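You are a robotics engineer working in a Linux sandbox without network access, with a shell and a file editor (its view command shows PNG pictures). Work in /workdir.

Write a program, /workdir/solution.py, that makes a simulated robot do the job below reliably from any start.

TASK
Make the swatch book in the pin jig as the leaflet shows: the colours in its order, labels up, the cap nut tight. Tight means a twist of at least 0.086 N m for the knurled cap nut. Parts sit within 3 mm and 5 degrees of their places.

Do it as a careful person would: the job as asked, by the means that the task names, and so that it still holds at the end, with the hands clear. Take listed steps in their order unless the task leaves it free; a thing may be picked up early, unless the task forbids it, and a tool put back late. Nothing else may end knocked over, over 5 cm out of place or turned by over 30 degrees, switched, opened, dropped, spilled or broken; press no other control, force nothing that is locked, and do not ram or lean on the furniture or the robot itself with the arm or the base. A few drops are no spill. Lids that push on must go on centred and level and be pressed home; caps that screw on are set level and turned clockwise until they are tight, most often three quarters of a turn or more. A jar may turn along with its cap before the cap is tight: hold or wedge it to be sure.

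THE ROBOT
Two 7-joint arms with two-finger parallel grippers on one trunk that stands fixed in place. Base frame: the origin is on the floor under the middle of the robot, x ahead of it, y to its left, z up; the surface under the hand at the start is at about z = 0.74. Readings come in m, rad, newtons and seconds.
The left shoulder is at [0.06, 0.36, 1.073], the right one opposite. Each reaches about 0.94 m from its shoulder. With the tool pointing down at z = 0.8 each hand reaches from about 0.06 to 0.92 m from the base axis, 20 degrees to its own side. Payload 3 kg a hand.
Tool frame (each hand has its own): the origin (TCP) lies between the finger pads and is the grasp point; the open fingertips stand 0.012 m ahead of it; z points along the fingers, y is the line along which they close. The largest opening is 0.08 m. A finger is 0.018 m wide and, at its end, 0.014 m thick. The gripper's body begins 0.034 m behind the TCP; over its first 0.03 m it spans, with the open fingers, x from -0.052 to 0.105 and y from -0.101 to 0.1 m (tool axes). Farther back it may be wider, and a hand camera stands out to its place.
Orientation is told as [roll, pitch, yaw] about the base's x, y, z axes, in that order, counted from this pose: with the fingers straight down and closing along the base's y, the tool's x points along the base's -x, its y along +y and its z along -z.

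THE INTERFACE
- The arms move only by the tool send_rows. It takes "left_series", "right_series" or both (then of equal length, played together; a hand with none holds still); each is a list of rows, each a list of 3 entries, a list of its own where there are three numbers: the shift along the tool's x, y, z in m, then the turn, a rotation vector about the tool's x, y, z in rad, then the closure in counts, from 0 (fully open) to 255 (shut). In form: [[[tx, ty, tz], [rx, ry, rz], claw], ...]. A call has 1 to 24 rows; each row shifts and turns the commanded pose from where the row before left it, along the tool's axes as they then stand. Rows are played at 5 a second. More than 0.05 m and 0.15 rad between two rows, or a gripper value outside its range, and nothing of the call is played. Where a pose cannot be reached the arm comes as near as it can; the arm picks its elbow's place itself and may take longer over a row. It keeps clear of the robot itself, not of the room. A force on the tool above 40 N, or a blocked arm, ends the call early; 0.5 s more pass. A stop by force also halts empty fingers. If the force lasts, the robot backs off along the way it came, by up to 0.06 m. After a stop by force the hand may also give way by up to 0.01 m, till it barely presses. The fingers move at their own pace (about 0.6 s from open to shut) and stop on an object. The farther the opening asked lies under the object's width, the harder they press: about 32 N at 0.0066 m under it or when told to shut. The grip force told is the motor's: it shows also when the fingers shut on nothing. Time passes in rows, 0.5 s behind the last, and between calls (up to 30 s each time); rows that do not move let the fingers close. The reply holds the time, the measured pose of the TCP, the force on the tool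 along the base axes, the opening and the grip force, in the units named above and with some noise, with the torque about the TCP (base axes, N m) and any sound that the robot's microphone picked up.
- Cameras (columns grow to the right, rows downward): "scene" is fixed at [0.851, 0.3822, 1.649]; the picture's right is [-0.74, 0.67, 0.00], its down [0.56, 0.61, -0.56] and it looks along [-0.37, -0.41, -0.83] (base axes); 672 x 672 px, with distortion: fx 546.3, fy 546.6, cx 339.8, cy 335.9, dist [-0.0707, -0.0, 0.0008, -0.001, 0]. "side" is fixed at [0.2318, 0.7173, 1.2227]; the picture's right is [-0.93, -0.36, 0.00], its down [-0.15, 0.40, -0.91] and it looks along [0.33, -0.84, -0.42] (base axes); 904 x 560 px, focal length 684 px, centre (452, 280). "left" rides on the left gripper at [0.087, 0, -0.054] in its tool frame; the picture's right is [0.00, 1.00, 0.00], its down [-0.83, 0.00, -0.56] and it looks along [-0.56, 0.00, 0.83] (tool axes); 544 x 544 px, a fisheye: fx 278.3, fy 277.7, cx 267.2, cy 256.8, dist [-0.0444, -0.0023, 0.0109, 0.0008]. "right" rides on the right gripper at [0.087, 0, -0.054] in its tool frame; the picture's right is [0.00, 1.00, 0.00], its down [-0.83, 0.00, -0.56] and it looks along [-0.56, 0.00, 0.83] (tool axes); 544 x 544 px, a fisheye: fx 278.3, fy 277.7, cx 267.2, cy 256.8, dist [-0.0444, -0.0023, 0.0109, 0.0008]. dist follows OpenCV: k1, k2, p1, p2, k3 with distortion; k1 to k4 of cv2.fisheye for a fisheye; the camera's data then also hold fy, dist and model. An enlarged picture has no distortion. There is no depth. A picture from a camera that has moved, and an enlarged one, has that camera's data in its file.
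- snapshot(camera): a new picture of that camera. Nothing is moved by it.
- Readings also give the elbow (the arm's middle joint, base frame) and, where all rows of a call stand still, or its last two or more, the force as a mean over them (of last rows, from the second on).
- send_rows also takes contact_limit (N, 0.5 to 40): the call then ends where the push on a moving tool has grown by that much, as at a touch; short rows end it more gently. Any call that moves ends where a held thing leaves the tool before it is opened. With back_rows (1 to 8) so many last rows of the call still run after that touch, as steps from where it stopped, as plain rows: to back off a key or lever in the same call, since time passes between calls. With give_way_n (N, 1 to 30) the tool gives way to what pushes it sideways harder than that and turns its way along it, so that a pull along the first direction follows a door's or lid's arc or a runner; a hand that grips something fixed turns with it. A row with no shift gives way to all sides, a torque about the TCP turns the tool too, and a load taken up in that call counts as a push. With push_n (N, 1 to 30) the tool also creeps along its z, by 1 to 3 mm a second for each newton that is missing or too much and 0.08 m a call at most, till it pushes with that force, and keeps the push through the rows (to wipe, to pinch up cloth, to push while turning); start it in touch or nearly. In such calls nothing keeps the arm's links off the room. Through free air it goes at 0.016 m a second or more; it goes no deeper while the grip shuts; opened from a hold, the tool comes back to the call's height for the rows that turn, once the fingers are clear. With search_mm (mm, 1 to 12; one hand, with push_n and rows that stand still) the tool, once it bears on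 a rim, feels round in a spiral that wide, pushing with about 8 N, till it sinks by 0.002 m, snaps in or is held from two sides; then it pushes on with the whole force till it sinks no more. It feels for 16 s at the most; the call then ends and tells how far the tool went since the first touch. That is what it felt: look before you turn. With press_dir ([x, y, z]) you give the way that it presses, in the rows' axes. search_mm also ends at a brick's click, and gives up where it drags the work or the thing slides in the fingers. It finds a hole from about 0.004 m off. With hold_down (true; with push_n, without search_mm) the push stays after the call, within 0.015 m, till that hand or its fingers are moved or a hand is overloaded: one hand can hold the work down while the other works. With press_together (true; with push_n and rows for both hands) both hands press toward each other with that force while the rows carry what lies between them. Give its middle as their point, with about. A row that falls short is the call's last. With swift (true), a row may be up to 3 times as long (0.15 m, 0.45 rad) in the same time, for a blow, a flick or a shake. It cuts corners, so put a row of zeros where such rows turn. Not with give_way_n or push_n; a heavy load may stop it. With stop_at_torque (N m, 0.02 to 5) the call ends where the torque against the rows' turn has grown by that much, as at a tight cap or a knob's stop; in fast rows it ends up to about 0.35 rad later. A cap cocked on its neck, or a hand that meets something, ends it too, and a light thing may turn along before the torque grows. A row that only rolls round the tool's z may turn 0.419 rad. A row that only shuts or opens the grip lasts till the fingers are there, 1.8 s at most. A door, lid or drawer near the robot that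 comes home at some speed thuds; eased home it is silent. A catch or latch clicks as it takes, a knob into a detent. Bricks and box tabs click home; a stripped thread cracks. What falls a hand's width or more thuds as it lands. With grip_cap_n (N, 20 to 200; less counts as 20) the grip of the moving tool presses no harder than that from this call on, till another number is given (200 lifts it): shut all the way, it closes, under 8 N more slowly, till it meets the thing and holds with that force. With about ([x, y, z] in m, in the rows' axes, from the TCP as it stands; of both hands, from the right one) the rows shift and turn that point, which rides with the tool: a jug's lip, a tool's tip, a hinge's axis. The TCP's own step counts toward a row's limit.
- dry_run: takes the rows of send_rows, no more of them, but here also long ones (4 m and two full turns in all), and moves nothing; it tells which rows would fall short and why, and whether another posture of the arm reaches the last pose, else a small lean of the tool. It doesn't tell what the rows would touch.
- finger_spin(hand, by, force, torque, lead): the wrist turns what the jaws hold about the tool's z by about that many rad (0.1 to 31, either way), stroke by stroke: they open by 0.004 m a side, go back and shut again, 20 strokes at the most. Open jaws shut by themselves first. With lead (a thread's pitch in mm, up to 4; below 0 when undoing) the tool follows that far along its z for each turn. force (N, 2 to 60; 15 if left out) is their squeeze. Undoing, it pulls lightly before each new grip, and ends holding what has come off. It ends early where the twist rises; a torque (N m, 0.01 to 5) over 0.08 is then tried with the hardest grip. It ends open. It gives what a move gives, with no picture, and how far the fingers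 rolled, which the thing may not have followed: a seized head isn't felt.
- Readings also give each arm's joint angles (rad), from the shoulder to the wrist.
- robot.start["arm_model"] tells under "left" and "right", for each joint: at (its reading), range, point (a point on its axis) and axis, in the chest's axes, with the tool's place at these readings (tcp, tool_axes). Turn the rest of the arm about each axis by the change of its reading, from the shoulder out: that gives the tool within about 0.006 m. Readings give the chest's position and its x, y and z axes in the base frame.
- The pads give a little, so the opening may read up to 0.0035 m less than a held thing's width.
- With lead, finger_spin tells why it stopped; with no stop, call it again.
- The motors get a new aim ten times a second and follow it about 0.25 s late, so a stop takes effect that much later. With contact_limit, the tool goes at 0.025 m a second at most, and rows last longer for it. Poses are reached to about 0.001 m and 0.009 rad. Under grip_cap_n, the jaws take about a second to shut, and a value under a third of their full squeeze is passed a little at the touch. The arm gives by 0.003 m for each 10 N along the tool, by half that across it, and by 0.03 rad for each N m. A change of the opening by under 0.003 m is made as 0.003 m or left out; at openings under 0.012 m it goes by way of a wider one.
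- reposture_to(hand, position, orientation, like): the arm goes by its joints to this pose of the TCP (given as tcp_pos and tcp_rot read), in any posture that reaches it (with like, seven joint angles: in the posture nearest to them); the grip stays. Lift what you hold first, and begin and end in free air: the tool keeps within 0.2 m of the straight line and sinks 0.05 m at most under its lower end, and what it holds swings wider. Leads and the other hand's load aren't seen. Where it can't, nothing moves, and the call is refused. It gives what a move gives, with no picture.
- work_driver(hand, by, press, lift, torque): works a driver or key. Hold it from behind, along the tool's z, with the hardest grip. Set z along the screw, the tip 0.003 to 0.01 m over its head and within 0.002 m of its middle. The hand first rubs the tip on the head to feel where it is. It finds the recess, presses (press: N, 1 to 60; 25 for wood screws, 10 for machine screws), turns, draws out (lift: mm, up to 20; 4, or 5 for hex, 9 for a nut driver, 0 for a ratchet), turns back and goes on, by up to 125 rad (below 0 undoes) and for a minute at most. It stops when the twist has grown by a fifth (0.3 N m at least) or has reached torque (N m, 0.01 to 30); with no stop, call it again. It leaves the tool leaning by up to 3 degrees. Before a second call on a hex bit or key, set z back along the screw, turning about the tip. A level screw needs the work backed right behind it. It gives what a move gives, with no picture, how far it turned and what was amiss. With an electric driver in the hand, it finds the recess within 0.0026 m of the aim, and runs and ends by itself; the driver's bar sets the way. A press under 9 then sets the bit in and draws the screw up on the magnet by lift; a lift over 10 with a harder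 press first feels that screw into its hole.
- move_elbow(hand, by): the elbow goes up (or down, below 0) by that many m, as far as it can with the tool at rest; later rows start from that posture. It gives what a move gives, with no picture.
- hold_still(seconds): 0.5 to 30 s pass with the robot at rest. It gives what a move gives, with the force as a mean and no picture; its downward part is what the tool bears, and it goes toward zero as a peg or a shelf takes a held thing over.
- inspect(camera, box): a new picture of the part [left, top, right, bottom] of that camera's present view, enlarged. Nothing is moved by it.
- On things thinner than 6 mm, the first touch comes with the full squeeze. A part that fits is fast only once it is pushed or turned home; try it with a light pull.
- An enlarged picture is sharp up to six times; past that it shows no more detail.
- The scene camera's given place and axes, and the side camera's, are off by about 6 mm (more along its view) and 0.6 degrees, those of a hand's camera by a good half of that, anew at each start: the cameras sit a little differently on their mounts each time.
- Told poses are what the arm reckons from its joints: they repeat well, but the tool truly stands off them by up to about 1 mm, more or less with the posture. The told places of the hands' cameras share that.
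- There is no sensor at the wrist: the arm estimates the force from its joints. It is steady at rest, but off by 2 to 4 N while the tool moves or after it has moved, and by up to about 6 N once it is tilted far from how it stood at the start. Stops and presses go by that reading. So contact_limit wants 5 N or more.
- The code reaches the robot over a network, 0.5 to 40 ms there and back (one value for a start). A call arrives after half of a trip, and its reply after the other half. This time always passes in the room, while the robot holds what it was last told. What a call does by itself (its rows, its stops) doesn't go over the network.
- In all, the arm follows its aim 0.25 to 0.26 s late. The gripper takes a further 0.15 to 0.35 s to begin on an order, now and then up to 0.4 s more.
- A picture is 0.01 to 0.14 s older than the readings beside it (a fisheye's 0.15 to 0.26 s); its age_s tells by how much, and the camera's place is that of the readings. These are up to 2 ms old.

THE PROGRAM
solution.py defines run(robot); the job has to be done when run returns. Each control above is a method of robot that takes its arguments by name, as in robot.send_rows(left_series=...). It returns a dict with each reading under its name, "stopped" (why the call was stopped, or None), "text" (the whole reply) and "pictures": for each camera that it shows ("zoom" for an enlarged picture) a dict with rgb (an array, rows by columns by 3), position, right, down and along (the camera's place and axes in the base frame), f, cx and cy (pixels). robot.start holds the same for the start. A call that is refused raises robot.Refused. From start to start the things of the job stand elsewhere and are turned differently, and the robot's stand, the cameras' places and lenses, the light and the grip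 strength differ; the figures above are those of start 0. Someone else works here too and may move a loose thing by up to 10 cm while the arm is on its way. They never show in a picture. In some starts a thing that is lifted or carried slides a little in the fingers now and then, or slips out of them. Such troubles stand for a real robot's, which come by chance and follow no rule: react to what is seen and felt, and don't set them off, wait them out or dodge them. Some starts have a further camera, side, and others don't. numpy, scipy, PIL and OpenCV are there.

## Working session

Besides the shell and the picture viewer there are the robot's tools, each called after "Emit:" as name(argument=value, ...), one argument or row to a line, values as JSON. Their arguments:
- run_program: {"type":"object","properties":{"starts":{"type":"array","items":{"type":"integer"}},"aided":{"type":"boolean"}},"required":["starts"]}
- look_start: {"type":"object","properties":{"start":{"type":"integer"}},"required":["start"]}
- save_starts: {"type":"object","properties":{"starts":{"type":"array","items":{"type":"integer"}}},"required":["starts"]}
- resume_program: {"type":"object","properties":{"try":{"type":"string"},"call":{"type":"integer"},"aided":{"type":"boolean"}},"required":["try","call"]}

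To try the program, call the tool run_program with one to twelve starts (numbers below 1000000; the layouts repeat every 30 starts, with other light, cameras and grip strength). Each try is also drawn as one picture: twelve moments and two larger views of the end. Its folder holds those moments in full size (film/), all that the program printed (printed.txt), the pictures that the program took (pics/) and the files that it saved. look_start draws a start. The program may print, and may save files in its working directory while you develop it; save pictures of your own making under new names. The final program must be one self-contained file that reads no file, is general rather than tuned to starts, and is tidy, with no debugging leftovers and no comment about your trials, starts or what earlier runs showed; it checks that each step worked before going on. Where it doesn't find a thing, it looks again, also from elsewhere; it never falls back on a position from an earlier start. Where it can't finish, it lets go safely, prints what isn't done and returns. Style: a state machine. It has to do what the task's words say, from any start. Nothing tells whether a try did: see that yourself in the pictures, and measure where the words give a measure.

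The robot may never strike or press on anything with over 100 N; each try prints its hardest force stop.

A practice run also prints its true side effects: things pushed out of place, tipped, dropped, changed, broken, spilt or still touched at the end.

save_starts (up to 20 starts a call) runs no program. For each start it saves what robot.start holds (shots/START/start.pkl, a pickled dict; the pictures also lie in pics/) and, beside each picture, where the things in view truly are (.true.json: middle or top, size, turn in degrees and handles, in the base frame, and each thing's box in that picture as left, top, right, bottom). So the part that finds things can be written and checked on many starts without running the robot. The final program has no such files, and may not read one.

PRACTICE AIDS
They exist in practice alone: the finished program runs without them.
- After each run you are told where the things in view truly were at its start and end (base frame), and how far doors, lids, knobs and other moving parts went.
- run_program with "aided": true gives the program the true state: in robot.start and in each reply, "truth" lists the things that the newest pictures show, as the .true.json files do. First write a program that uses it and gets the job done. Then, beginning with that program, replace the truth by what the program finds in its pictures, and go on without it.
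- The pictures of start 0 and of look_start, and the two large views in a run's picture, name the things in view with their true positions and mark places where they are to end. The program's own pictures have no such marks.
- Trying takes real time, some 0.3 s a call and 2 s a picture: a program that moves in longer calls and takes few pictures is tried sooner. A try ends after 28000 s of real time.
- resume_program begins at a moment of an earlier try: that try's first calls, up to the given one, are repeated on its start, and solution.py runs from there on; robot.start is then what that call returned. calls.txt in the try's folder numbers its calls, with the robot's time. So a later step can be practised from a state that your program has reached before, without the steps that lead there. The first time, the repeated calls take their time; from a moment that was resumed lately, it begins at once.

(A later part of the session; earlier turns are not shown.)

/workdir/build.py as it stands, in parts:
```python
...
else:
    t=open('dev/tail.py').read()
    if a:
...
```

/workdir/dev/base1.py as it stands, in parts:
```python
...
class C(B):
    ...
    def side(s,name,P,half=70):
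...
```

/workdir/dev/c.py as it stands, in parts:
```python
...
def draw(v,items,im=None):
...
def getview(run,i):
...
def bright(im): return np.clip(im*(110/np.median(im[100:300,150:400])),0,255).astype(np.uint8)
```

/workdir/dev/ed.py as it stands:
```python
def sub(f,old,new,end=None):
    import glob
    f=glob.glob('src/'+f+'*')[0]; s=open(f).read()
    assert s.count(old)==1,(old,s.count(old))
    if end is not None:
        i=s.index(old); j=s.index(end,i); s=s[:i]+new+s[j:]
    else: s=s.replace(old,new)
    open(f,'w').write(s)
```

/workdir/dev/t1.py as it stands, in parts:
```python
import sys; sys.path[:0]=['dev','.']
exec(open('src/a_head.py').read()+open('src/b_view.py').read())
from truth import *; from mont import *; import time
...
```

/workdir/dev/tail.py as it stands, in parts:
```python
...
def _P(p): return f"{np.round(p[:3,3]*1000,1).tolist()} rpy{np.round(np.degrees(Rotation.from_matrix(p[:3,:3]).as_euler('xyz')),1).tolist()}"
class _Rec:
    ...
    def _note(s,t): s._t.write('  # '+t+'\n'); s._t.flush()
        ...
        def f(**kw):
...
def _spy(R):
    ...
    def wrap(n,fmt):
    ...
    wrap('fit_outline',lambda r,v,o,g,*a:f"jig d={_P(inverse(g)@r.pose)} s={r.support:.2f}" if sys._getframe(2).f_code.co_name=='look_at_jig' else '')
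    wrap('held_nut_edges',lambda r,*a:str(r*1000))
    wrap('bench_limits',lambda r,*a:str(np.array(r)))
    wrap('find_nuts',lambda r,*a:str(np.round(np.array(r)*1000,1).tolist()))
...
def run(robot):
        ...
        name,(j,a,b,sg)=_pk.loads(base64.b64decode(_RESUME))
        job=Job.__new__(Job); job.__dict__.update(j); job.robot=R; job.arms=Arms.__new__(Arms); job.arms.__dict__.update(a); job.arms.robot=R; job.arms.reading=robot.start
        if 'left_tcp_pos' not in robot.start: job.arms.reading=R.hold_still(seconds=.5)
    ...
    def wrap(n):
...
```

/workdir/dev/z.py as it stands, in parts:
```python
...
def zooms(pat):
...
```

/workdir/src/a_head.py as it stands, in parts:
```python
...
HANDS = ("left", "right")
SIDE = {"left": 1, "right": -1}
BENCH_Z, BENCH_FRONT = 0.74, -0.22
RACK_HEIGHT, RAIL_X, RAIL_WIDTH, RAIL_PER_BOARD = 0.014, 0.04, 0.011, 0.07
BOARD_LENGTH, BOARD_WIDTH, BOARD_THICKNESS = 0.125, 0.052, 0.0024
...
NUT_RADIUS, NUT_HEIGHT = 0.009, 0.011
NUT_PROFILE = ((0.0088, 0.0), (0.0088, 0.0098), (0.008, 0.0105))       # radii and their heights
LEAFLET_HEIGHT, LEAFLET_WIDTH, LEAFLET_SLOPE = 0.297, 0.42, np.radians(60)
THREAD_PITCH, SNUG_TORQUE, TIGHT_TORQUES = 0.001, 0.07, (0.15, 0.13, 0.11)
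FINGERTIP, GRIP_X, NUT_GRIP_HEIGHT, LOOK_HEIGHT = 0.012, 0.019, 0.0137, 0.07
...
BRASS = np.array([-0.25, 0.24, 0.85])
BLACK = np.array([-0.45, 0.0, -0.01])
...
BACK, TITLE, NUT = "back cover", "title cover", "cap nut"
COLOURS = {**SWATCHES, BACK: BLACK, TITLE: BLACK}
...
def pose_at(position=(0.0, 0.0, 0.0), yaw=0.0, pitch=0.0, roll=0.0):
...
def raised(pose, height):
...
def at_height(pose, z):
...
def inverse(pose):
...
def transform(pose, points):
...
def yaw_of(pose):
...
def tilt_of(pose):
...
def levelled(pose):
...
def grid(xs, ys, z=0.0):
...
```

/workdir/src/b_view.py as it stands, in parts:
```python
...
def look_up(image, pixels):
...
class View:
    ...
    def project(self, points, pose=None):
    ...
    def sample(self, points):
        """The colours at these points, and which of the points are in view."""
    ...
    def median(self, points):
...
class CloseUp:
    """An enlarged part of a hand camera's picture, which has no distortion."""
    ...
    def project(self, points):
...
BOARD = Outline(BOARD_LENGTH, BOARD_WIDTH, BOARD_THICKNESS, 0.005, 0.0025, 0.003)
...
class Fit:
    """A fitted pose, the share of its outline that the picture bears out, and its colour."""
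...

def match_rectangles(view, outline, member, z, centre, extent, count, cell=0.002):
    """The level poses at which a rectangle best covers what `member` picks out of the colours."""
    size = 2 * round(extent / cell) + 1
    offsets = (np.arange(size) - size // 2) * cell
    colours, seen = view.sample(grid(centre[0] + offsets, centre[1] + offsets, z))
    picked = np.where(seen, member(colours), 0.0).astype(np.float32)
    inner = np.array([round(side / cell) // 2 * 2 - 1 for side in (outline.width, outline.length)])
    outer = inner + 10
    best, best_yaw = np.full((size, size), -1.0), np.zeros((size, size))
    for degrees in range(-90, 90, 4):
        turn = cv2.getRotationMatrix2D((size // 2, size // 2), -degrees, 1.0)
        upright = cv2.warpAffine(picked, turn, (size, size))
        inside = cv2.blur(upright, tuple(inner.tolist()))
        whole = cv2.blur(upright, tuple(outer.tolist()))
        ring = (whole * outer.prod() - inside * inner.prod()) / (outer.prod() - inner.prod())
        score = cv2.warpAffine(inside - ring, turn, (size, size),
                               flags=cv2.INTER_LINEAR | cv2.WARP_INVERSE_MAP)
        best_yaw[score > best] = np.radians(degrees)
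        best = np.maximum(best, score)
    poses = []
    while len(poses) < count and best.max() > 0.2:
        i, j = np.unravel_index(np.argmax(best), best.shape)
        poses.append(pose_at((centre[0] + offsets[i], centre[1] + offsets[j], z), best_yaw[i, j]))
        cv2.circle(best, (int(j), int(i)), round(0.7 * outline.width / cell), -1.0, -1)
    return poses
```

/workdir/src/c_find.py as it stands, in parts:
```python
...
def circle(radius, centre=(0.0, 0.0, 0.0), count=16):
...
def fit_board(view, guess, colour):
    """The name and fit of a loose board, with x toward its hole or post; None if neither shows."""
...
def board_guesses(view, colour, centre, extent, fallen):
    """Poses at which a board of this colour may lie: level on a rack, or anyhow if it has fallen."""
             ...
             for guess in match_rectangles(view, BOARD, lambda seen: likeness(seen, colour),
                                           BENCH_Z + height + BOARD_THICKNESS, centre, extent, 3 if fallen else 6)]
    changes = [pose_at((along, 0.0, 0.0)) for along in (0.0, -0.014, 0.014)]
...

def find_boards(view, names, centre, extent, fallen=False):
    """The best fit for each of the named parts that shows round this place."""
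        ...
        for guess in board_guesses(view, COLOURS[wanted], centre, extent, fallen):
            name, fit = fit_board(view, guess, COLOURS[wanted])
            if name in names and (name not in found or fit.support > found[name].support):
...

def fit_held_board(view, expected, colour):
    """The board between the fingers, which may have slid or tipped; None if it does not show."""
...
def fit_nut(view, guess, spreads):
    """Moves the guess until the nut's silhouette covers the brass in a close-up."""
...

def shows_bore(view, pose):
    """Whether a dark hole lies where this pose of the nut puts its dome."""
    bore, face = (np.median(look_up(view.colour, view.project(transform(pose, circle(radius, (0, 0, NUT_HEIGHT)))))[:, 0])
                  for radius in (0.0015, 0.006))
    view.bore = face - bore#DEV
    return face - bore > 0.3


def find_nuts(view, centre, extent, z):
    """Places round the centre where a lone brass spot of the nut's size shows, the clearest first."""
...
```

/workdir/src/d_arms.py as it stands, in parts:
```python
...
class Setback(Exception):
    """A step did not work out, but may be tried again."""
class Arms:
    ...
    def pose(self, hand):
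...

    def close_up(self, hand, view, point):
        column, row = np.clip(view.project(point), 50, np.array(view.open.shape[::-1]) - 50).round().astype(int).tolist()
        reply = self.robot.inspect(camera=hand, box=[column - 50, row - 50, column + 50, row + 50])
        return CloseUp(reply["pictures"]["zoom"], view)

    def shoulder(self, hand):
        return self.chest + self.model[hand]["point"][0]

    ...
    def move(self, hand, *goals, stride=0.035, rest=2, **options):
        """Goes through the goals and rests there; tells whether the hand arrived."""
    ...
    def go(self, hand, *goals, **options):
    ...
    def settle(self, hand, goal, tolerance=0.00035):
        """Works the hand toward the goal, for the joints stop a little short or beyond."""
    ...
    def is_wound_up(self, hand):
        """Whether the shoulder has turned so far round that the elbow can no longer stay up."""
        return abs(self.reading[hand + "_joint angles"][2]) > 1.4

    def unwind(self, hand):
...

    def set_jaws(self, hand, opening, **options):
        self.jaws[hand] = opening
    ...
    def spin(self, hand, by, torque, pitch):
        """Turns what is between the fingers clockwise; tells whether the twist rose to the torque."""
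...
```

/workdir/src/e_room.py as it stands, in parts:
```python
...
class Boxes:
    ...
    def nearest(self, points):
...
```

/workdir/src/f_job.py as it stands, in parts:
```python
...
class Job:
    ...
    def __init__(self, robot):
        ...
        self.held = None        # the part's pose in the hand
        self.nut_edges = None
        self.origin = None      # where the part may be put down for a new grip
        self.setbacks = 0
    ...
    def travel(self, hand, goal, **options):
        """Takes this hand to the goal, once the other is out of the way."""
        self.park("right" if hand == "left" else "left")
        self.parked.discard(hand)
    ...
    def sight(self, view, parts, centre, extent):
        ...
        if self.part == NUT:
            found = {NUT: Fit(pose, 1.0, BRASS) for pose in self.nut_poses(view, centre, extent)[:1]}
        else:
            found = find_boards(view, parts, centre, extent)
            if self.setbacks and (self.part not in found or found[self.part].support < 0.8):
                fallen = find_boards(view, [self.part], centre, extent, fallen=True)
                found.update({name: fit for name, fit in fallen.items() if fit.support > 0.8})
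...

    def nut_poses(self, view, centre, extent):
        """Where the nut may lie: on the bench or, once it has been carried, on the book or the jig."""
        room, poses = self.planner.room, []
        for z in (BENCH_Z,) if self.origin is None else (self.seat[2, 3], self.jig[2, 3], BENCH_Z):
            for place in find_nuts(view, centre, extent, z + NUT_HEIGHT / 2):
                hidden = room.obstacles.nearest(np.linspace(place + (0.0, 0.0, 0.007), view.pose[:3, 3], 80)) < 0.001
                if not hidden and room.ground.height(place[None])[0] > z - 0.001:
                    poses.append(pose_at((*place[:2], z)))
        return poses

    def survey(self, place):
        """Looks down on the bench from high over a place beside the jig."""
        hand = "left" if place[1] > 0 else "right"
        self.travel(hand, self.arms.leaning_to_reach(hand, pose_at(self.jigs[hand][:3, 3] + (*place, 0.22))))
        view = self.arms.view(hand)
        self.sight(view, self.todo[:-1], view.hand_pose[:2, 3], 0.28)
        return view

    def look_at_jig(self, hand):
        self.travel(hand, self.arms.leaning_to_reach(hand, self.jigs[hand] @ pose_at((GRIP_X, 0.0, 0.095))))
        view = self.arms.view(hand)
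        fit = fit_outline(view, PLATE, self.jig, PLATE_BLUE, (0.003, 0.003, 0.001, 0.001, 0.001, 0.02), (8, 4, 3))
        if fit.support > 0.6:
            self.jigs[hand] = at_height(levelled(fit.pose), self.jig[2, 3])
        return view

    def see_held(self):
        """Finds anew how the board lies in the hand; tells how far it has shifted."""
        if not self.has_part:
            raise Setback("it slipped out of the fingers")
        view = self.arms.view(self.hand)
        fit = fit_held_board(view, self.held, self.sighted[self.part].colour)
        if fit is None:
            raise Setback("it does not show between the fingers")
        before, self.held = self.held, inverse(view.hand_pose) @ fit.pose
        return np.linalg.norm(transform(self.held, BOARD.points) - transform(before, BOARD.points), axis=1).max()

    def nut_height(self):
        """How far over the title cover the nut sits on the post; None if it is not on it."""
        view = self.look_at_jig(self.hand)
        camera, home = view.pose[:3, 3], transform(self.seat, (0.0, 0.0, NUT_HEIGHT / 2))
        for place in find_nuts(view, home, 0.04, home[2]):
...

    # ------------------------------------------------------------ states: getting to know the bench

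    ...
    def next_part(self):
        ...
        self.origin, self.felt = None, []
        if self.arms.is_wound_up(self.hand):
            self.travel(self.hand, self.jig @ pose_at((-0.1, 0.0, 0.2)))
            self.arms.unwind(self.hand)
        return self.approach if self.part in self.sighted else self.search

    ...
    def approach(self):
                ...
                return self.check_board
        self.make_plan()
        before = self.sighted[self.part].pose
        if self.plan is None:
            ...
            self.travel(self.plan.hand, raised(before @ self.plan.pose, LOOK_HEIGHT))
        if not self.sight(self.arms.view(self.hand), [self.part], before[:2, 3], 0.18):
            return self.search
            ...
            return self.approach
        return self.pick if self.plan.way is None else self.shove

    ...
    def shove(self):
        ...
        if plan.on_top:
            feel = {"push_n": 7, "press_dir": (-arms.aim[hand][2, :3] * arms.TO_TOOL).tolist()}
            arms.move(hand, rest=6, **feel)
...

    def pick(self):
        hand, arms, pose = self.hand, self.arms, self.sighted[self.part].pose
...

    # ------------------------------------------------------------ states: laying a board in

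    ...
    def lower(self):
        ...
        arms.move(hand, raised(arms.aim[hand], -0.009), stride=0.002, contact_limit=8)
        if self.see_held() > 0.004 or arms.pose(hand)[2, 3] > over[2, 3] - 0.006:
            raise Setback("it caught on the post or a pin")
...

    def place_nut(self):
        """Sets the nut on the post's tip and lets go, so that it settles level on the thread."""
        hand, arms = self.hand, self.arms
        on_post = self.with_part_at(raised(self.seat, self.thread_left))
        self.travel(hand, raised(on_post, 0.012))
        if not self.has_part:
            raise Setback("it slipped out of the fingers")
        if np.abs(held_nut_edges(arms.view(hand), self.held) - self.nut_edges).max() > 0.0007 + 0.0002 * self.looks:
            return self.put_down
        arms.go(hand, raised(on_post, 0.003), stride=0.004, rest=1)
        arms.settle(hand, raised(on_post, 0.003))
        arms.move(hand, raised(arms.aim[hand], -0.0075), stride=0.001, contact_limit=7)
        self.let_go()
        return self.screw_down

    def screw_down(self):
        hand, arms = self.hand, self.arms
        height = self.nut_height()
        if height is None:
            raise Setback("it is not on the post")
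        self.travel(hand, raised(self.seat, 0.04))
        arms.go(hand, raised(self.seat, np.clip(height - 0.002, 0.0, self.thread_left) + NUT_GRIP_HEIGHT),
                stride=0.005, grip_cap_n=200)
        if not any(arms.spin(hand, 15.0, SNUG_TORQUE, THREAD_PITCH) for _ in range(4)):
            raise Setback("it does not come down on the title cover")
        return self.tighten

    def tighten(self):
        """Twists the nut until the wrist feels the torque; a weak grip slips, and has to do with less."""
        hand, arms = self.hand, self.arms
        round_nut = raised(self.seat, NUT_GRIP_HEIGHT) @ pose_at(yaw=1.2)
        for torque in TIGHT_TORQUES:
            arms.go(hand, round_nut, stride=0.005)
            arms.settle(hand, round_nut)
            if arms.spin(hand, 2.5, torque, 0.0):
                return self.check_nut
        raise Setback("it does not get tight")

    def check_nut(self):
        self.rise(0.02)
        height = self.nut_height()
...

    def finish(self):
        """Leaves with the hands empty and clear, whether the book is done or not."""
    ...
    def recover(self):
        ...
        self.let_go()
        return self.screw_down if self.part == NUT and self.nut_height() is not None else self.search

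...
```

View /workdir/v/a.png

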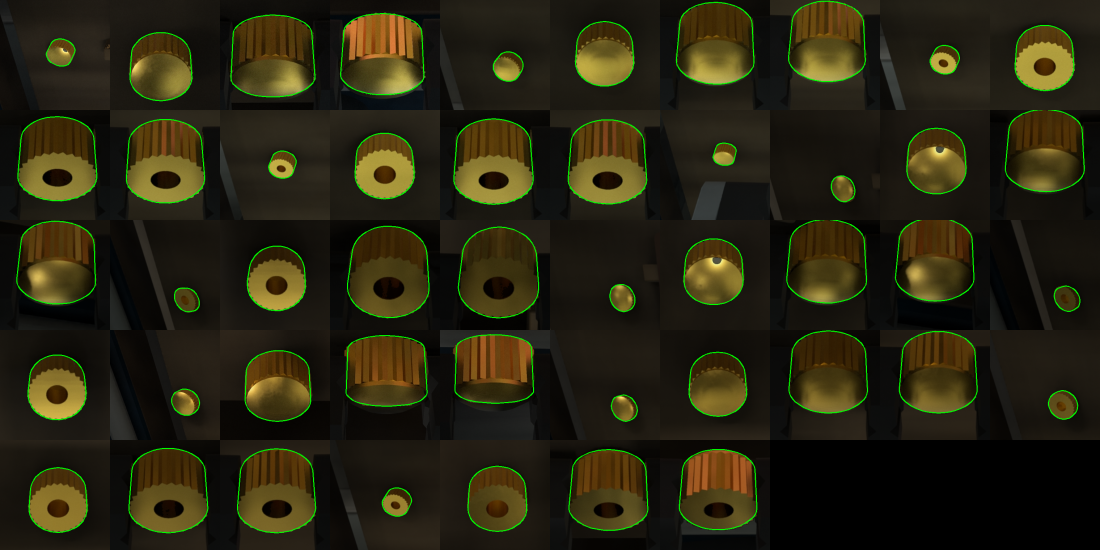

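```bash
cd /workdir && grep -n "stopped" runs/034_start109/trace.txt | cut -c1-330 | head -3; cat > dev/z3.py <<'E'
from z import *
import c
Z=[x for x in zooms('034') if x[3] is not None and x[3][2]>.7 and np.linalg.norm(x[3]-x[2].pose[:3,3])<.2]
UP=pose_at((0,0,.011),pitch=np.pi)
def ev(p,show=False):
    c.NUT_RIMS=np.vstack([circle(r/1e3,(0,0,z/1e3),48) for r,z in ((p[0],0),(p[0],p[1]),(p[2],p[3]),(4,10.8))]); R=[]
    for name,v,z,t in Z:
        g=pose_at(t-(0,0,.0055)); f=c.fit_nut(z,g,(.005,.005,.005,.1,.1,.001)); shows_bore(z,f.pose); fl=z.bore>.5
        if fl: f=c.fit_nut(z,f.pose@UP,(.005,.005,.005,.1,.1,.001)); f.pose=f.pose@UP
        e=transform(f.pose,(0,0,.0055))-t; los=(t-z.pose[:3,3])/np.linalg.norm(t-z.pose[:3,3])
        tl=np.degrees(f.pose[:3,2]@levelled(v.hand_pose)[:3,0]); R.append((fl,np.degrees(np.arccos(-los[2])),e@los*1e3,tl,f.support))
        if show: print(name[4:],np.round(R[-1],1),end='; ')
    R=np.array(R); print(p,*[f"{R[m][:,2:].mean(0).round(2)}" for m in [(R[:,0]==a)&((R[:,1]>45)==b) for a in(0,1) for b in(0,1)]])
for p in eval(sys.argv[1]): ev(p,len(sys.argv)>2)
E
python dev/z3.py "[(8.8,9.8,8,10.5),(8.8,9,8,9.7),(8.8,9,8.2,9.3),(8.8,8.5,8.2,9),(8.8,9.4,7.5,10),(8.75,9,7,10)]"
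```

```text
81:63 send r  t=82.7 p=[561.7,-445.3,811.2] r=[-0.011,-0.155,0.009] w=0.0169 g=38.4 F=[-1.2,-1.5,0.1] q=[2.1,-0.5,-2.4,2.4,-1.0,0.3,0.5] !! ['the right wrist leant on something, up to 19 N', 'stops so far: 1', 'stopped in row 3 (right hand): the arm was blocked; the commanded pose is now the measured one']
104:83 send r  t=104.5 p=[606.4,-442.9,810.8] r=[0.0,-0.349,0.004] w=0.0169 g=38.0 F=[-0.5,-0.1,-1.0] q=[2.3,-0.6,-2.6,2.3,-1.3,0.1,0.8] !! ['the right wrist leant on something, up to 17 N', 'stops so far: 2, the hardest at 40 N', 'stopped in row 5 (right hand): the force on the tool passed its limit at 40 N (the readings are fr
(8.8, 9.8, 8, 10.5) [1.58 2.7  1.  ] [2.92 3.7  0.99] [0.26 1.27 0.99] [ 1.24 -0.1   1.  ]
(8.8, 9, 8, 9.7) [-0.86  0.67  1.  ] [1.22 0.52 0.98] [-1.44 -1.93  0.98] [ 0.35 -3.84  0.99]
(8.8, 9, 8.2, 9.3) [-0.86  0.67  1.  ] [ 1.32 -0.81  0.98] [-1.44 -1.93  0.98] [ 0.37 -3.87  0.98]
(8.8, 8.5, 8.2, 9) [-2.35 -1.26  1.  ] [ 0.26 -1.83  0.97] [-2.55 -4.    0.97] [-0.18 -6.13  0.98]
(8.8, 9.4, 7.5, 10) [0.29 1.69 1.  ] [2.04 0.8  0.98] [-0.59 -0.09  0.98] [ 0.82 -2.09  0.99]
(8.75, 9, 7, 10) [-1.61  0.88  1.  ] [ 0.73 -0.22  0.98] [-2.14 -1.71  0.98] [-0.17 -3.63  0.99]
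```

```bash
cd /workdir && cat > dev/t13.py <<'E'
from c import *
T=[]
for i in (30,48,32):
    v,st=getview('027_start110',i); true=pose_at((.732,-.2251,.7599),np.radians(117.3))
    for g in board_guesses(v,BLACK,true[:2,3],.18,False)[:6]+[true]:
        n,f=fit_board(v,g,BLACK); print(i,(g[:2,3]*1e3).round(),round(np.degrees(yaw_of(g))),'->',n,(f.pose[:3,3]*1e3).round(),round(np.degrees(yaw_of(f.pose))),round(f.support,2),getattr(f,'evidence',''))
    im=draw(v,[(BOARD,f.pose)],bright(v.picture['rgb'][...,::-1])); T.append(im[:380,80:460])
cv2.imwrite('v/a.png',np.hstack(T))
E
python dev/t13.py
```

```text
30 [ 708. -189.] -2 -> title cover [ 709. -189.  757.] -2 0.74 [ 0.    0.    1.19 -0.01]
30 [ 746. -225.] -90 -> None [ 746. -227.  753.] -90 0.28 
30 [ 744. -187.] 2 -> None [ 749. -189.  754.] -1 0.0 
30 [ 672. -187.] 2 -> None [ 678. -188.  756.] 178 0.52 [ 0.    0.   -0.05 -0.  ]
30 [ 752. -261.] -58 -> None [ 751. -262.  759.] -63 0.0 
30 [ 866. -223.] 46 -> None [ 870. -227.  757.] 44 0.0 
30 [ 732. -225.] 117 -> back cover [ 732. -225.  760.] 117 0.62 [ 0.87  0.    0.04 -0.04]
48 [ 710. -189.] -2 -> title cover [ 709. -189.  756.] -2 0.76 [ 0.    0.    1.14 -0.03]
48 [ 746. -225.] -90 -> None [ 746. -226.  753.] -90 0.29 
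48 [ 746. -187.] 2 -> None [ 751. -190.  754.] -1 0.0 
48 [ 672. -189.] 2 -> None [ 677. -188.  756.] 178 0.52 [ 0.    0.   -0.03 -0.  ]
48 [ 752. -261.] -58 -> None [ 751. -263.  760.] -63 0.0 
48 [ 866. -223.] 50 -> None [ 872. -227.  756.] 47 0.24 
48 [ 732. -225.] 117 -> back cover [ 733. -225.  760.] 117 0.65 [ 1.    0.    0.05 -0.03]
32 [ 708. -191.] -2 -> title cover [ 708. -189.  756.] -2 0.78 [ 0.    0.    1.2  -0.01]
32 [ 746. -225.] -86 -> None [ 744. -226.  760.] -91 0.38 
32 [ 752. -261.] -58 -> None [ 750. -262.  758.] -63 0.0 
32 [ 744. -189.] 2 -> None [ 750. -191.  755.] -1 0.0 
32 [ 672. -189.] -2 -> None [ 677. -187.  754.] 178 0.52 [ 0.    0.   -0.01 -0.  ]
32 [ 710. -227.] -38 -> None [ 709. -231.  780.] -42 0.15 
32 [ 732. -225.] 117 -> back cover [ 728. -225.  769.] 116 0.66 [ 0.58  0.   -0.   -0.02]
```

```bash
cd /workdir && python dev/elb.py 027 | cut -c1-200; for d in runs/027*; do echo -n "${d:14} el $(grep -c '^[0-9]* move' $d/trace.txt) re $(grep -c '^[0-9]* repo' $d/trace.txt) leant $(grep -c leant $d/trace.txt); "; done; echo; grep -E "^[0-9]+ (send|move) r" runs/034_start109/trace.txt | sed -n 8,34p | sed -E 's/ t=[0-9.]+//; s/ w=.* q=/ q=/' | cut -c1-115
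```

```text
027_start100  l out [0.048 0.411 1.395] swivel -26..28 [ -1 -26   6   8   7   0   1   2   2] r out [ 0.013 -0.388  1.395] swivel -13..25 [ 0  4 -3  1  0  4  0 -9  9]
027_start101  l out [0.049 0.414 1.395] swivel -14..25 [  1   6   7   8  -9 -11   8   4   4] r out [ 0.011 -0.424  1.39 ] swivel -21..29 [ -1 -20  -9  11   4   5  -1   0   8]
027_start102  l out [0.053 0.374 1.399] swivel -6..22 [0 0 1 1 1 2 0 0 0] r out [ 0.008 -0.412  1.391] swivel -7..19 [-2  0  0  0  6 10  3  1  4]
027_start108  l out [0.067 0.407 1.396] swivel -30..26 [ 1 -7 -8  8  5  1  1  1] r out [ 0.007 -0.423  1.389] swivel -8..21 [-1  7 10 -5  0 -4 -5 -5]
027_start109  l out [0.044 0.405 1.396] swivel -9..20 [0 0 1 1 2 1 6 2 2] r out [ 0.009 -0.429  1.388] swivel -11..23 [ 0 -5 -4 10  1  4  0 -4  2]
027_start110  l out [0.031 0.358 1.398] swivel -2..27 [ 0 -2 -2 -2 -2 -2 -2 -2 -2] r out [ 0.012 -0.426  1.389] swivel -17..28 [  0   0   7  -4   0  -8  -9   0 -11]
027_start113  l out [0.047 0.408 1.396] swivel -18..27 [  0  -6   6 -10   7 -13   0  -1  -1] r out [ 0.012 -0.415  1.391] swivel -15..28 [ -1   4  -1   5   5   7  -7 -11  13]
027_start114  l out [0.049 0.414 1.395] swivel -14..24 [  0  -4   7  -6  -7 -13   5   1   1] r out [ 0.013 -0.428  1.389] swivel -14..26 [ 0  6 -3  9  9 12 -1 -4  2]
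027_start115  l out [0.062 0.397 1.398] swivel -16..26 [  0 -15   5   6   5  -5 -10   2   2] r out [ 0.098 -0.446  1.386] swivel -22..20 [ -2   0   1   0  -3   8  11  -1 -12]
027_start116  l out [0.037 0.378 1.398] swivel -1..22 [0 5 4 0 0 1 1 1 1] r out [ 0.013 -0.41   1.392] swivel -20..24 [  0   0   4   0  -4 -10  -1  -1   0]
027_start117  l out [0.039 0.382 1.398] swivel -4..25 [ 0  0  0  1  1  2 -1  2  2] r out [ 0.013 -0.41   1.392] swivel -14..28 [ 0  4  0  0 -2  6  9 -3 13]
027_start98  l out [0.05  0.419 1.394] swivel -15..24 [  0   8 -10  -4   1   1   1   1] r out [ 0.013 -0.416  1.391] swivel -9..24 [ 0 -3  6  9  6  3 -8 -1]
100 el 5 re 0 leant 0; 101 el 7 re 0 leant 0; 102 el 3 re 0 leant 0; 108 el 8 re 0 leant 0; 109 el 4 re 0 leant 0; 110 el 11 re 0 leant 0; 113 el 5 re 0 leant 0; 114 el 7 re 0 leant 0; 115 el 6 re 0 leant 0; 116 el 4 re 0 leant 0; 117 el 4 re 0 leant 0; 98 el 8 re 0 leant 0; 
27 send r  p=[578.7,-100.2,1088.3] r=[0.0,-0.348,-0.004] q=[0.3,-0.1,0.2,2.2,-0.2,0.7,0.6]
29 send r  p=[478.1,-340.7,968.2] r=[-0.003,-0.005,0.002] q=[0.1,-0.2,-0.1,2.6,-0.0,0.7,0.1]
32 send r  p=[510.6,-447.3,824.0] r=[-0.004,0.0,0.001] q=[-0.1,0.2,-0.1,2.5,0.1,0.4,-0.2]
35 send r  p=[511.1,-446.8,776.1] r=[-0.004,0.0,0.001] q=[-0.1,0.4,-0.1,2.5,0.1,0.3,-0.3]
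36 send r {'contact_limit': 7} p=[511.4,-447.5,753.7] r=[-0.004,0.002,0.001] q=[-0.1,0.5,-0.1,2.5,0.2,0.2,-0.3]
37 send r  p=[511.3,-447.5,753.6] r=[-0.004,0.0,0.001] q=[-0.1,0.5,-0.1,2.5,0.2,0.2,-0.3]
40 send r  p=[511.5,-447.1,808.7] r=[0.002,0.005,0.002] q=[-0.0,0.3,-0.1,2.5,0.1,0.3,-0.3]
43 send r  p=[511.3,-447.2,808.8] r=[0.007,-0.731,-0.004] q=[1.0,0.6,-1.1,2.6,2.5,0.7,-2.2]
44 send r  p=[511.5,-447.2,808.8] r=[0.002,-0.736,-0.002] q=[1.0,0.6,-1.1,2.6,2.6,0.7,-2.2]
45 send r  p=[511.1,-447.3,859.0] r=[0.004,-0.735,-0.002] q=[1.2,0.5,-1.2,2.6,2.4,0.5,-2.2]
46 move r {'by': 0.3} p=[511.3,-447.4,858.9] r=[0.0,-0.737,-0.002] q=[0.6,0.2,-0.8,2.5,2.6,0.3,-2.6] !! ['right han
47 send r  p=[478.5,-340.7,968.7] r=[0.005,0.0,0.002] q=[1.9,0.7,-1.9,2.6,0.8,1.0,-0.6]
50 move r {'by': 0.3} p=[478.3,-340.9,967.9] r=[0.004,0.0,0.002] q=[2.4,0.3,-2.3,2.6,0.3,0.8,-0.2] !! ['right hand 
51 send r  p=[557.7,-448.2,823.4] r=[0.0,0.003,0.002] q=[2.2,-0.4,-2.5,2.3,-0.6,0.5,0.2]
54 move r {'by': 0.3} p=[557.9,-448.0,823.5] r=[0.002,0.003,0.0] q=[2.4,-0.4,-2.6,2.4,-0.4,0.5,0.1] !! ['right hand
55 send r  p=[559.5,-447.9,775.2] r=[-0.007,-0.002,0.0] q=[2.3,-0.6,-2.5,2.3,-0.8,0.5,0.4]
56 send r {'contact_limit': 7} p=[559.0,-448.5,754.1] r=[-0.007,-0.002,0.0] q=[2.2,-0.7,-2.5,2.3,-0.9,0.5,0.5]
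57 send r  p=[559.3,-448.1,754.1] r=[-0.007,-0.002,0.0] q=[2.2,-0.7,-2.5,2.3,-0.9,0.5,0.5]
60 send r  p=[559.3,-448.4,808.9] r=[-0.004,0.002,0.0] q=[2.1,-0.6,-2.3,2.3,-0.8,0.6,0.4]
63 send r  p=[561.7,-445.3,811.2] r=[-0.011,-0.155,0.009] q=[2.1,-0.5,-2.4,2.4,-1.0,0.3,0.5] !! ['the right wrist l
64 send r  p=[561.9,-445.0,810.9] r=[-0.011,-0.155,0.01] q=[2.1,-0.5,-2.4,2.4,-1.0,0.3,0.5] !! ['the right wrist le
65 send r  p=[561.5,-446.5,860.8] r=[-0.011,-0.155,0.007] q=[1.9,-0.4,-2.2,2.4,-0.8,0.4,0.4] !! ['the right wrist l
66 move r {'by': 0.3} p=[562.0,-446.2,861.5] r=[-0.009,-0.155,0.009] q=[2.4,-0.3,-2.6,2.5,-0.3,0.3,0.1] !! ['right 
67 send r  p=[478.4,-339.9,967.4] r=[-0.003,0.002,-0.004] q=[2.2,0.4,-2.2,2.6,0.4,0.8,-0.3] !! ['stops so far: 1']
70 move r {'by': 0.3} p=[478.6,-339.6,967.5] r=[-0.003,0.002,-0.002] q=[2.4,0.3,-2.3,2.6,0.3,0.8,-0.2] !! ['right h
71 send r  p=[604.6,-446.2,823.2] r=[0.002,0.002,-0.004] q=[2.2,-0.6,-2.4,2.2,-0.7,0.6,0.3] !! ['stops so far: 1']
74 move r {'by': 0.3} p=[604.7,-445.8,823.4] r=[0.002,0.002,-0.004] q=[2.5,-0.5,-2.7,2.2,-0.4,0.5,0.1] !! ['right h
```

```bash
cd /workdir && cp -r src src_bak2 && python - <<'E'
import sys
sys.path.insert(0,'dev')
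from ed import sub
sub('a','NUT_PROFILE = ((0.0088, 0.0), (0.0088, 0.0098), (0.008, 0.0105))       # radii and their heights','NUT_PROFILE = ((0.00875, 0.0), (0.00875, 0.0093), (0.0075, 0.0099), (0.004, 0.0108))    # radii at heights')
sub('b','''def match_rectangles(view''','''def match_rectangles(view, outline, member, z, centre, extent, count, cell=0.002):
    """The level poses at which a rectangle best covers what `member` picks out of the colours."""
    size = 2 * round(extent / cell) + 1
    offsets = (np.arange(size) - size // 2) * cell
    places, yaws = grid(centre[0] + offsets, centre[1] + offsets, z), np.radians(np.arange(-90, 90, 4))
    colours, seen = view.sample(places)
    picked = np.where(seen, member(colours), 0.0).astype(np.float32)
    inner = np.array([round(side / cell) // 2 * 2 - 1 for side in (outline.width, outline.length)])
    outer, scores = inner + 10, np.zeros((len(yaws), size, size))
    for index, yaw in enumerate(yaws):
        turn = cv2.getRotationMatrix2D((size // 2, size // 2), -np.degrees(yaw), 1.0)
        upright = cv2.warpAffine(picked, turn, (size, size))
        inside = cv2.blur(upright, tuple(inner.tolist()))
        whole = cv2.blur(upright, tuple(outer.tolist()))
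        ring = (whole * outer.prod() - inside * inner.prod()) / (outer.prod() - inner.prod())
        scores[index] = cv2.warpAffine(inside - ring, turn, (size, size),
                                       flags=cv2.INTER_LINEAR | cv2.WARP_INVERSE_MAP)
    poses = []
    while len(poses) < count and scores.max() > 0.2:
        index, i, j = np.unravel_index(np.argmax(scores), scores.shape)
        poses.append(pose_at(places[i, j], yaws[index]))
        along, across, _ = np.abs(transform(inverse(poses[-1]), places)).transpose(2, 0, 1)
        near = (along < 0.45 * outline.length) & (across < 0.7 * outline.width)
        scores[near & (np.abs(np.sin(yaws - yaws[index])) < 0.4)[:, None, None]] = 0.0
    return poses
#END''') if 0 else None
s=open('src/b_view.py').read(); i=s.index('def match_rectangles')
open('src/b_view.py','w').write(s[:i]+'''def match_rectangles(view, outline, member, z, centre, extent, count, cell=0.002):
    """The level poses at which a rectangle best covers what `member` picks out of the colours."""
    size = 2 * round(extent / cell) + 1
    offsets = (np.arange(size) - size // 2) * cell
    places, yaws = grid(centre[0] + offsets, centre[1] + offsets, z), np.radians(np.arange(-90, 90, 4))
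    colours, seen = view.sample(places)
    picked = np.where(seen, member(colours), 0.0).astype(np.float32)
    inner = np.array([round(side / cell) // 2 * 2 - 1 for side in (outline.width, outline.length)])
    outer, scores = inner + 10, np.zeros((len(yaws), size, size), np.float32)
    for index, yaw in enumerate(yaws):
        turn = cv2.getRotationMatrix2D((size // 2, size // 2), -np.degrees(yaw), 1.0)
        upright = cv2.warpAffine(picked, turn, (size, size))
        inside = cv2.blur(upright, tuple(inner.tolist()))
        whole = cv2.blur(upright, tuple(outer.tolist()))
        ring = (whole * outer.prod() - inside * inner.prod()) / (outer.prod() - inner.prod())
        scores[index] = cv2.warpAffine(inside - ring, turn, (size, size),
                                       flags=cv2.INTER_LINEAR | cv2.WARP_INVERSE_MAP)
    poses = []
    while len(poses) < count and scores.max() > 0.2:
        index, i, j = np.unravel_index(np.argmax(scores), scores.shape)
        poses.append(pose_at(places[i, j], yaws[index]))
        near = np.linalg.norm(places - places[i, j], axis=2) < 0.7 * outline.width
        scores[near & (np.abs(np.sin(yaws - yaws[index])) < 0.3)[:, None, None]] = 0.0
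    return poses
''')
sub('c','centre, extent, 3 if fallen else 6)]','centre, extent, 4 if fallen else 12)]')
sub('c','''def find_boards(view, names, centre, extent, fallen=False):''','''def find_boards(view, names, centre, extent, earlier, fallen=False):
    """The best fit for each of the named parts that shows round this place; earlier fits serve as guesses too."""
    found = {}
    for wanted in names:
        guesses = [earlier[wanted].pose] if wanted in earlier else []
        for guess in guesses + board_guesses(view, COLOURS[wanted], centre, extent, fallen):
''','            name, fit = fit_board(view, guess')
sub('c','''def fit_held_board''','''def shows_label(view, pose):
    """Whether a close-up shows lettering in the label's corner of this board."""
    corner = grid(np.arange(-0.055, -0.044, 0.0002), np.arange(-0.018, -0.004, 0.0002))
    brightness = look_up(view.colour, view.project(transform(pose, corner)))[..., 0]
    view.label = np.std(brightness - cv2.blur(brightness, (11, 11)))#DEV
    return np.std(brightness - cv2.blur(brightness, (11, 11))) > 0.08


def fit_held_board''')
sub('c','''def shows_bore''','''def shows_bore(view, pose):
    """Whether a close-up shows a dark hole where this pose of the nut puts its dome."""
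    rings = transform(pose, [circle(radius, (0.0, 0.0, NUT_HEIGHT - 0.001)) for radius in (0.0015, 0.006)])
    bore, face = look_up(view.colour, view.project(rings))[..., 0]
    view.bore = np.percentile(face, 20) - np.median(bore)#DEV
    return np.percentile(face, 20) - np.median(bore) > 0.3


''','def find_nuts')
sub('d','''    def close_up(self''','''    def close_up(self, hand, view, point):
        """Enlarges the part of the hand's present view that lies round this point."""
        middle = np.clip(view.project(point), 50, np.array(view.open.shape[::-1]) - 50)
        box = [round(value) for value in (*(middle - 50), *(middle + 50))]
        return CloseUp(self.robot.inspect(camera=hand, box=box)["pictures"]["zoom"], view)

''','    def shoulder(self')
sub('a','SIDE = {"left": 1, "right": -1}\n','SIDE, OTHER = {"left": 1, "right": -1}, {"left": "right", "right": "left"}\n')
sub('f','self.park("right" if hand == "left" else "left")','self.park(OTHER[hand])')
sub('f','        self.nut_edges = None\n','        self.labelled = set()   # the boards that have shown a label\n        self.overturned = False\n')
sub('f','''            found = {NUT: Fit(pose, 1.0, BRASS) for pose in self.nut_poses(view, centre, extent)[:1]}
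        else:
            found = find_boards(view, parts, centre, extent)
''','''            fits = (self.see_nut(view, pose, (0.005, 0.005, 0.0002)) for pose in self.nut_poses(view, centre, extent))
            found = next(({NUT: fit} for fit in fits if fit), {})
        else:
            found = find_boards(view, parts, centre, extent, self.sighted)
''')
sub('f','centre, extent, fallen=True)','centre, extent, self.sighted, fallen=True)')
sub('f','''    def nut_poses(self''','''    def nut_poses(self, view, centre, extent):
        """Where the nut may lie: on the bench or, once it has been carried, on the book, a rack or the jig."""
        room, levels = self.planner.room, (self.seat[2, 3], BENCH_Z + RACK_HEIGHT, self.jig[2, 3], BENCH_Z)
        for z in levels[-1:] if self.origin is None else levels:
            for place in find_nuts(view, centre, extent, z + NUT_HEIGHT / 2):
                hidden = room.obstacles.nearest(np.linspace(place + (0.0, 0.0, 0.007), view.pose[:3, 3], 80)) < 0.001
                if not hidden and room.ground.height(place[None])[0] > z - 0.001:
                    yield pose_at((*place[:2], z))

    def see_nut(self, view, guess, spreads, tilt=0.01):
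        """The nut's fit in a close-up of where it is guessed to be; None if it is not there."""
        close_up = self.arms.close_up(self.hand, view, transform(guess, (0.0, 0.0, NUT_HEIGHT / 2)))
        fit = fit_nut(close_up, guess, (*spreads, tilt, tilt, 0.001))
        self.robot._note(f"see_nut {_P(inverse(guess) @ fit.pose)} {fit.support:.2f}")#DEV
        return fit if fit.support > 0.5 else None

    def lies_overturned(self, view):
        """Whether the part is upside down: the nut shows its bore, or a board its label no longer."""
        pose = self.sighted[self.part].pose
        if self.part == NUT:
            return shows_bore(self.arms.close_up(self.hand, view, pose[:3, 3]), pose)
        if shows_label(self.arms.close_up(self.hand, view, transform(pose, (-0.05, -0.011, 0.0))), pose):
            self.labelled.add(self.part)
            return False
        return self.part in self.labelled

''','    def survey(self')
sub('f','''    def nut_height(self''','''    def nut_on_post(self):
        """The nut's pose if it sits level on the post, else None."""
        fit = self.see_nut(self.look_at_jig(self.hand), raised(self.seat, 0.003), (0.0005, 0.002, 0.005))
        if fit is None or np.linalg.norm((fit.pose - self.seat)[:2, 3]) > 0.003:
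            return None
        return levelled(fit.pose) if -0.002 < (fit.pose - self.seat)[2, 3] < self.thread_left + 0.002 else None

''','    # ------------------------------------------------------------ states: getting to know')
sub('f','''        if self.arms.is_wound_up(self.hand):
            self.travel(self.hand, self.jig @ pose_at((-0.1, 0.0, 0.2)))
            self.arms.unwind(self.hand)
''','')
sub('f','''        self.make_plan()
        before =''','''        for hand in filter(self.arms.is_wound_up, HANDS):
            self.travel(hand, self.jig @ pose_at((-0.1, 0.0, 0.2)))
            self.arms.unwind(hand)
        self.make_plan()
        before =''')
sub('f','''        if not self.sight(self.arms.view(self.hand), [self.part], before[:2, 3], 0.18):''','''        view = self.arms.view(self.hand)
        if not self.sight(view, [self.part], before[:2, 3], 0.18):''')
sub('f','''        return self.pick if self.plan.way is None else self.shove''','''        self.overturned = self.part != BACK and self.lies_overturned(view)
        return self.pick if self.plan.way is None else self.shove''')
sub('f','''    def pick(self):''','''    def close_on_part(self):
        """Grips brass as firmly as it can, and a board as gently."""
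        squeeze, cap = (0.012, 200) if self.part in (BACK, NUT) else (0.006, 20)
        self.arms.set_jaws(self.hand, max(self.plan.width - squeeze, 0.0), grip_cap_n=cap)

    def pick(self):
        pose = self.sighted[self.part].pose
        if self.reach_down():
            self.close_on_part()
        if not self.has_part:
            raise self.missed()
        self.held = inverse(self.arms.pose(self.hand)) @ pose
        if self.plan.width == BOARD_THICKNESS:
            self.held = pose_at((self.held[0, 3], 0.0, -np.hypot(*self.held[1:3, 3])),
                                roll=np.copysign(np.pi / 2, self.held[2, 1]))
        if self.part == NUT:
            self.held[1, 3] = 0.0
            self.origin = self.seat @ pose_at((-0.03, 0.0, 0.0))
        elif self.origin is None:
            self.origin = pose
        self.rise(0.02)
        return self.carry

    def carry(self):
        if self.overturned and abs(self.held[2, 1]) < 0.15:
            return self.turn_over
        if not self.planner.fits_jig(self.hand, self.held):
            return self.put_down
        return self.place_nut if self.part == NUT else self.align

    def turn_over(self):
        """Hands the part to the other hand, which takes it from its far side."""
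        giver, taker, arms = self.hand, OTHER[self.hand], self.arms
        if self.part == NUT:
            grip = pose_at((0.0, 0.0, -0.004), yaw_of(inverse(self.held)) - SIDE[giver] * np.pi / 2, roll=np.pi)
        else:
            grip = pose_at((np.copysign(0.024, self.held[0, 3]), 0.0, -0.007), roll=np.pi)
        meeting = pose_at((0.46, self.jig[1, 3] + 0.05, self.jig[2, 3] + 0.25), roll=-SIDE[taker] * np.pi / 2)
        back = pose_at((0.0, 0.0, 0.06))
        offered = meeting @ inverse(self.held @ grip)
        self.travel(giver, levelled(offered))
        arms.go(giver, offered)
        self.see_held()
        taken = arms.pose(giver) @ self.held @ grip
        self.parked.discard(taker)
        arms.jaws[taker] = self.plan.opening
        arms.go(taker, taken @ back @ back, taken @ back)
        arms.go(taker, taken, stride=0.004, contact_limit=10)
        self.hand = taker
        self.close_on_part()
        if self.has_part:
            self.held, self.overturned = inverse(grip) @ pose_at((0.0, 0.0, NUT_HEIGHT if self.part == NUT else -BOARD_THICKNESS), roll=np.pi), False
        else:
            self.hand = giver
        free = OTHER[self.hand]
        arms.set_jaws(free, self.plan.opening)
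        arms.go(free, arms.aim[free] @ back, arms.aim[free] @ back @ back, stride=0.015)
        self.park(free)
        arms.go(self.hand, levelled(arms.aim[self.hand]))
        if self.overturned:
            raise Setback("the other hand did not get hold of it")
        return self.put_down

''','    # ------------------------------------------------------------ states: laying a board in')
sub('f','''    def see_held(self):''','''    def see_held(self):
        """Finds anew how the part lies in the hand; tells the change."""
        if not self.has_part:
            raise Setback("it slipped out of the fingers")
        view = self.arms.view(self.hand)
        if self.part == NUT:
            fit = self.see_nut(view, view.hand_pose @ self.held, (0.001, 0.001, 0.004), tilt=0.15)
        else:
            fit = fit_held_board(view, self.held, self.sighted[self.part].colour)
        if fit is None:
            raise Setback("it does not show between the fingers")
        before, self.held = self.held, inverse(view.hand_pose) @ fit.pose
        return inverse(before) @ self.held

''','    def nut_on_post')
sub('f','''        if self.see_held() > 0.004 or''','''        shift = np.linalg.norm(transform(self.see_held(), BOARD.points) - BOARD.points, axis=1).max()
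        if shift > 0.004 or''')
sub('f','''    def place_nut(self):''','''    def place_nut(self):
        """Feels the nut onto the post's tip and lets go, so that it settles level on the thread."""
        hand, arms, tip = self.hand, self.arms, raised(self.seat, self.thread_left)
        self.travel(hand, raised(self.with_part_at(tip), 0.014))
        expected = self.held
        change = self.see_held()
        if tilt_of(change) > 0.12:
            return self.put_down
        self.held = expected @ pose_at(change[:3, 3])
        over = raised(self.with_part_at(tip), 0.003)
        arms.go(hand, over, stride=0.004, rest=1)
        arms.settle(hand, over, 0.0006)
        arms.move(hand, rest=10, search_mm=4, **arms.pressing_down(hand, 6))
        if arms.pose(hand)[2, 3] > over[2, 3] - 0.0035:
            raise Setback("it did not find the post")
        self.let_go()
        return self.screw_down

    def reach_round_nut(self):
        """Sets the open fingers round the nut on the post."""
        hand, arms, nut = self.hand, self.arms, self.nut_on_post()
        if nut is None:
            raise Setback("it is not on the post")
        goal = at_height(nut, max(nut[2, 3] - 0.001, self.seat[2, 3]) + NUT_GRIP_HEIGHT) @ pose_at(yaw=1.2)
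        self.travel(hand, raised(goal, 0.025))
        arms.go(hand, goal, stride=0.005)
        arms.settle(hand, goal)

    def screw_down(self):
        for _ in range(5):
            self.reach_round_nut()
            if self.arms.spin(self.hand, 15.0, SNUG_TORQUE, THREAD_PITCH):
                return self.tighten
        raise Setback("it does not come down on the title cover")

    def tighten(self):
        """Twists the nut until the wrist feels the torque; a weak grip slips, and has to do with less."""
        for torque in TIGHT_TORQUES:
            self.reach_round_nut()
            if self.arms.spin(self.hand, 2.5, torque, 0.0):
                return self.check_nut
        raise Setback("it does not get tight")

    def check_nut(self):
        nut = self.nut_on_post()
        if nut is None or nut[2, 3] > self.seat[2, 3] + 0.003:
            raise Setback("it is not screwed home")
        self.todo.pop(0)
        return self.finish

''','    def finish(self')
sub('f','self.nut_height() is not None','self.nut_on_post() is not None')
sub('f','''{"push_n": 7, "press_dir": (-arms.aim[hand][2, :3] * arms.TO_TOOL).tolist()}''','arms.pressing_down(hand, 7)')
sub('d','''    def set_jaws(self''','''    def pressing_down(self, hand, force):
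        """The options that make a move press straight down."""
        return {"push_n": force, "press_dir": (-self.aim[hand][2, :3] * self.TO_TOOL).tolist()}

    def set_jaws(self''')
sub('d','''        """Whether the shoulder has turned so far round that the elbow can no longer stay up."""
        return abs(self.reading[hand + "_joint angles"][2]) > 1.4''','''        """Whether the upper arm or the forearm has turned far round its own length."""
        return np.abs(self.reading[hand + "_joint angles"])[[2, 4]].max() > 1.4''')
t=open('dev/tail.py').read()
t=t.replace("    wrap('held_nut_edges',lambda r,*a:str(r*1000))\n","    wrap('shows_label',lambda r,v,*a:f'{v.label:.3f}')\n    wrap('shows_bore',lambda r,v,*a:f'{v.bore:.2f}')\n")
t=t.replace("job=Job.__new__(Job); job.__dict__.update(j)","job=Job.__new__(Job); job.labelled=set(); job.overturned=False; job.__dict__.update(j)")
open('dev/tail.py','w').write(t)
E
python dev/lint.py; python dev/t13.py | grep back; python build.py 027_start108 346 search
```

```text
unused ['str', 'bool'] long [1407]
30 [ 732. -225.] -62 -> back cover [ 732. -225.  760.] 117 0.65 [ 0.    0.84 -0.04  0.04]
30 [ 732. -225.] 117 -> back cover [ 732. -225.  760.] 117 0.62 [ 0.87  0.    0.04 -0.04]
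48 [ 732. -225.] -62 -> back cover [ 733. -225.  760.] 117 0.65 [ 0.    1.   -0.03  0.05]
48 [ 732. -225.] 117 -> back cover [ 733. -225.  760.] 117 0.65 [ 1.    0.    0.05 -0.03]
32 [ 732. -225.] -62 -> back cover [ 728. -225.  768.] 116 0.65 [ 0.    0.6  -0.02 -0.01]
32 [ 732. -225.] 117 -> back cover [ 728. -225.  769.] 116 0.66 [ 0.58  0.   -0.   -0.02]
```

Emit:
resume_program(
  try="027_start108",
  call=346,
  aided=true,
)

```text
start 108: the program ran to its end; ended at 802 s after 91 calls; force stops 3, the hardest at 46 N; side effects: none; picture: runs/035_start108/film.png
truly, at the start (base frame, m): back cover middle [0.463, 0.097, 0.776], turned 71.0 degrees; sample board middle [0.407, 0.121, 0.755], turned -98.0 degrees; sample board middle [0.391, -0.406, 0.755], turned -93.0 degrees; sample board middle [0.547, -0.416, 0.755], turned -95.0 degrees; sample board middle [0.561, 0.098, 0.755], turned -97.0 degrees; sample board middle [0.402, -0.243, 0.755], turned -94.0 degrees; sample board middle [0.395, 0.04, 0.755], turned -99.0 degrees; sample board middle [0.552, -0.335, 0.755], turned -92.0 degrees; sample board middle [0.549, 0.017, 0.755], turned -99.0 degrees; sample board middle [0.419, 0.202, 0.755], turned -98.0 degrees; sample board middle [0.397, -0.325, 0.755], turned -93.0 degrees; sample board middle [0.573, 0.179, 0.755], turned -99.0 degrees; title cover middle [0.557, -0.253, 0.755], turned -94.0 degrees; knurled cap nut middle [0.444, -0.492, 0.746], turned 150.0 degrees; punched section middle [0.581, 0.33, 0.829], turned -90.0 degrees; drying rack middle [0.474, -0.33, 0.747], turned -94.0 degrees
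truly, at the end (base frame, m): back cover middle [0.528, -0.12, 0.777], turned -90.0 degrees; sample board middle [0.528, -0.12, 0.762], turned -90.0 degrees; sample board middle [0.528, -0.121, 0.764], turned -90.0 degrees; sample board middle [0.529, -0.121, 0.767], turned -90.0 degrees; sample board middle [0.528, -0.121, 0.769], turned -90.0 degrees; sample board middle [0.528, -0.121, 0.772], turned -90.0 degrees; sample board middle [0.528, -0.121, 0.774], turned -91.0 degrees; sample board middle [0.529, -0.121, 0.776], turned -91.0 degrees; sample board middle [0.529, -0.121, 0.779], turned -90.0 degrees; sample board middle [0.529, -0.121, 0.781], turned -90.0 degrees; sample board middle [0.528, -0.121, 0.784], turned -90.0 degrees; sample board middle [0.529, -0.121, 0.786], turned -90.0 degrees; title cover middle [0.529, -0.121, 0.789], turned -90.0 degrees; knurled cap nut middle [0.577, -0.121, 0.796], turned 124.0 degrees; back board middle [0.457, 0.33, 0.829], turned -90.0 degrees; punched section middle [0.395, 0.33, 0.829], turned -90.0 degrees
cap nut: the right hand did not get to where it was sent
cap nut: the right hand did not get to where it was sent
cap nut: the right hand did not get to where it was sent
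cap nut: the left hand did not get to where it was sent
The swatch book is done.
```

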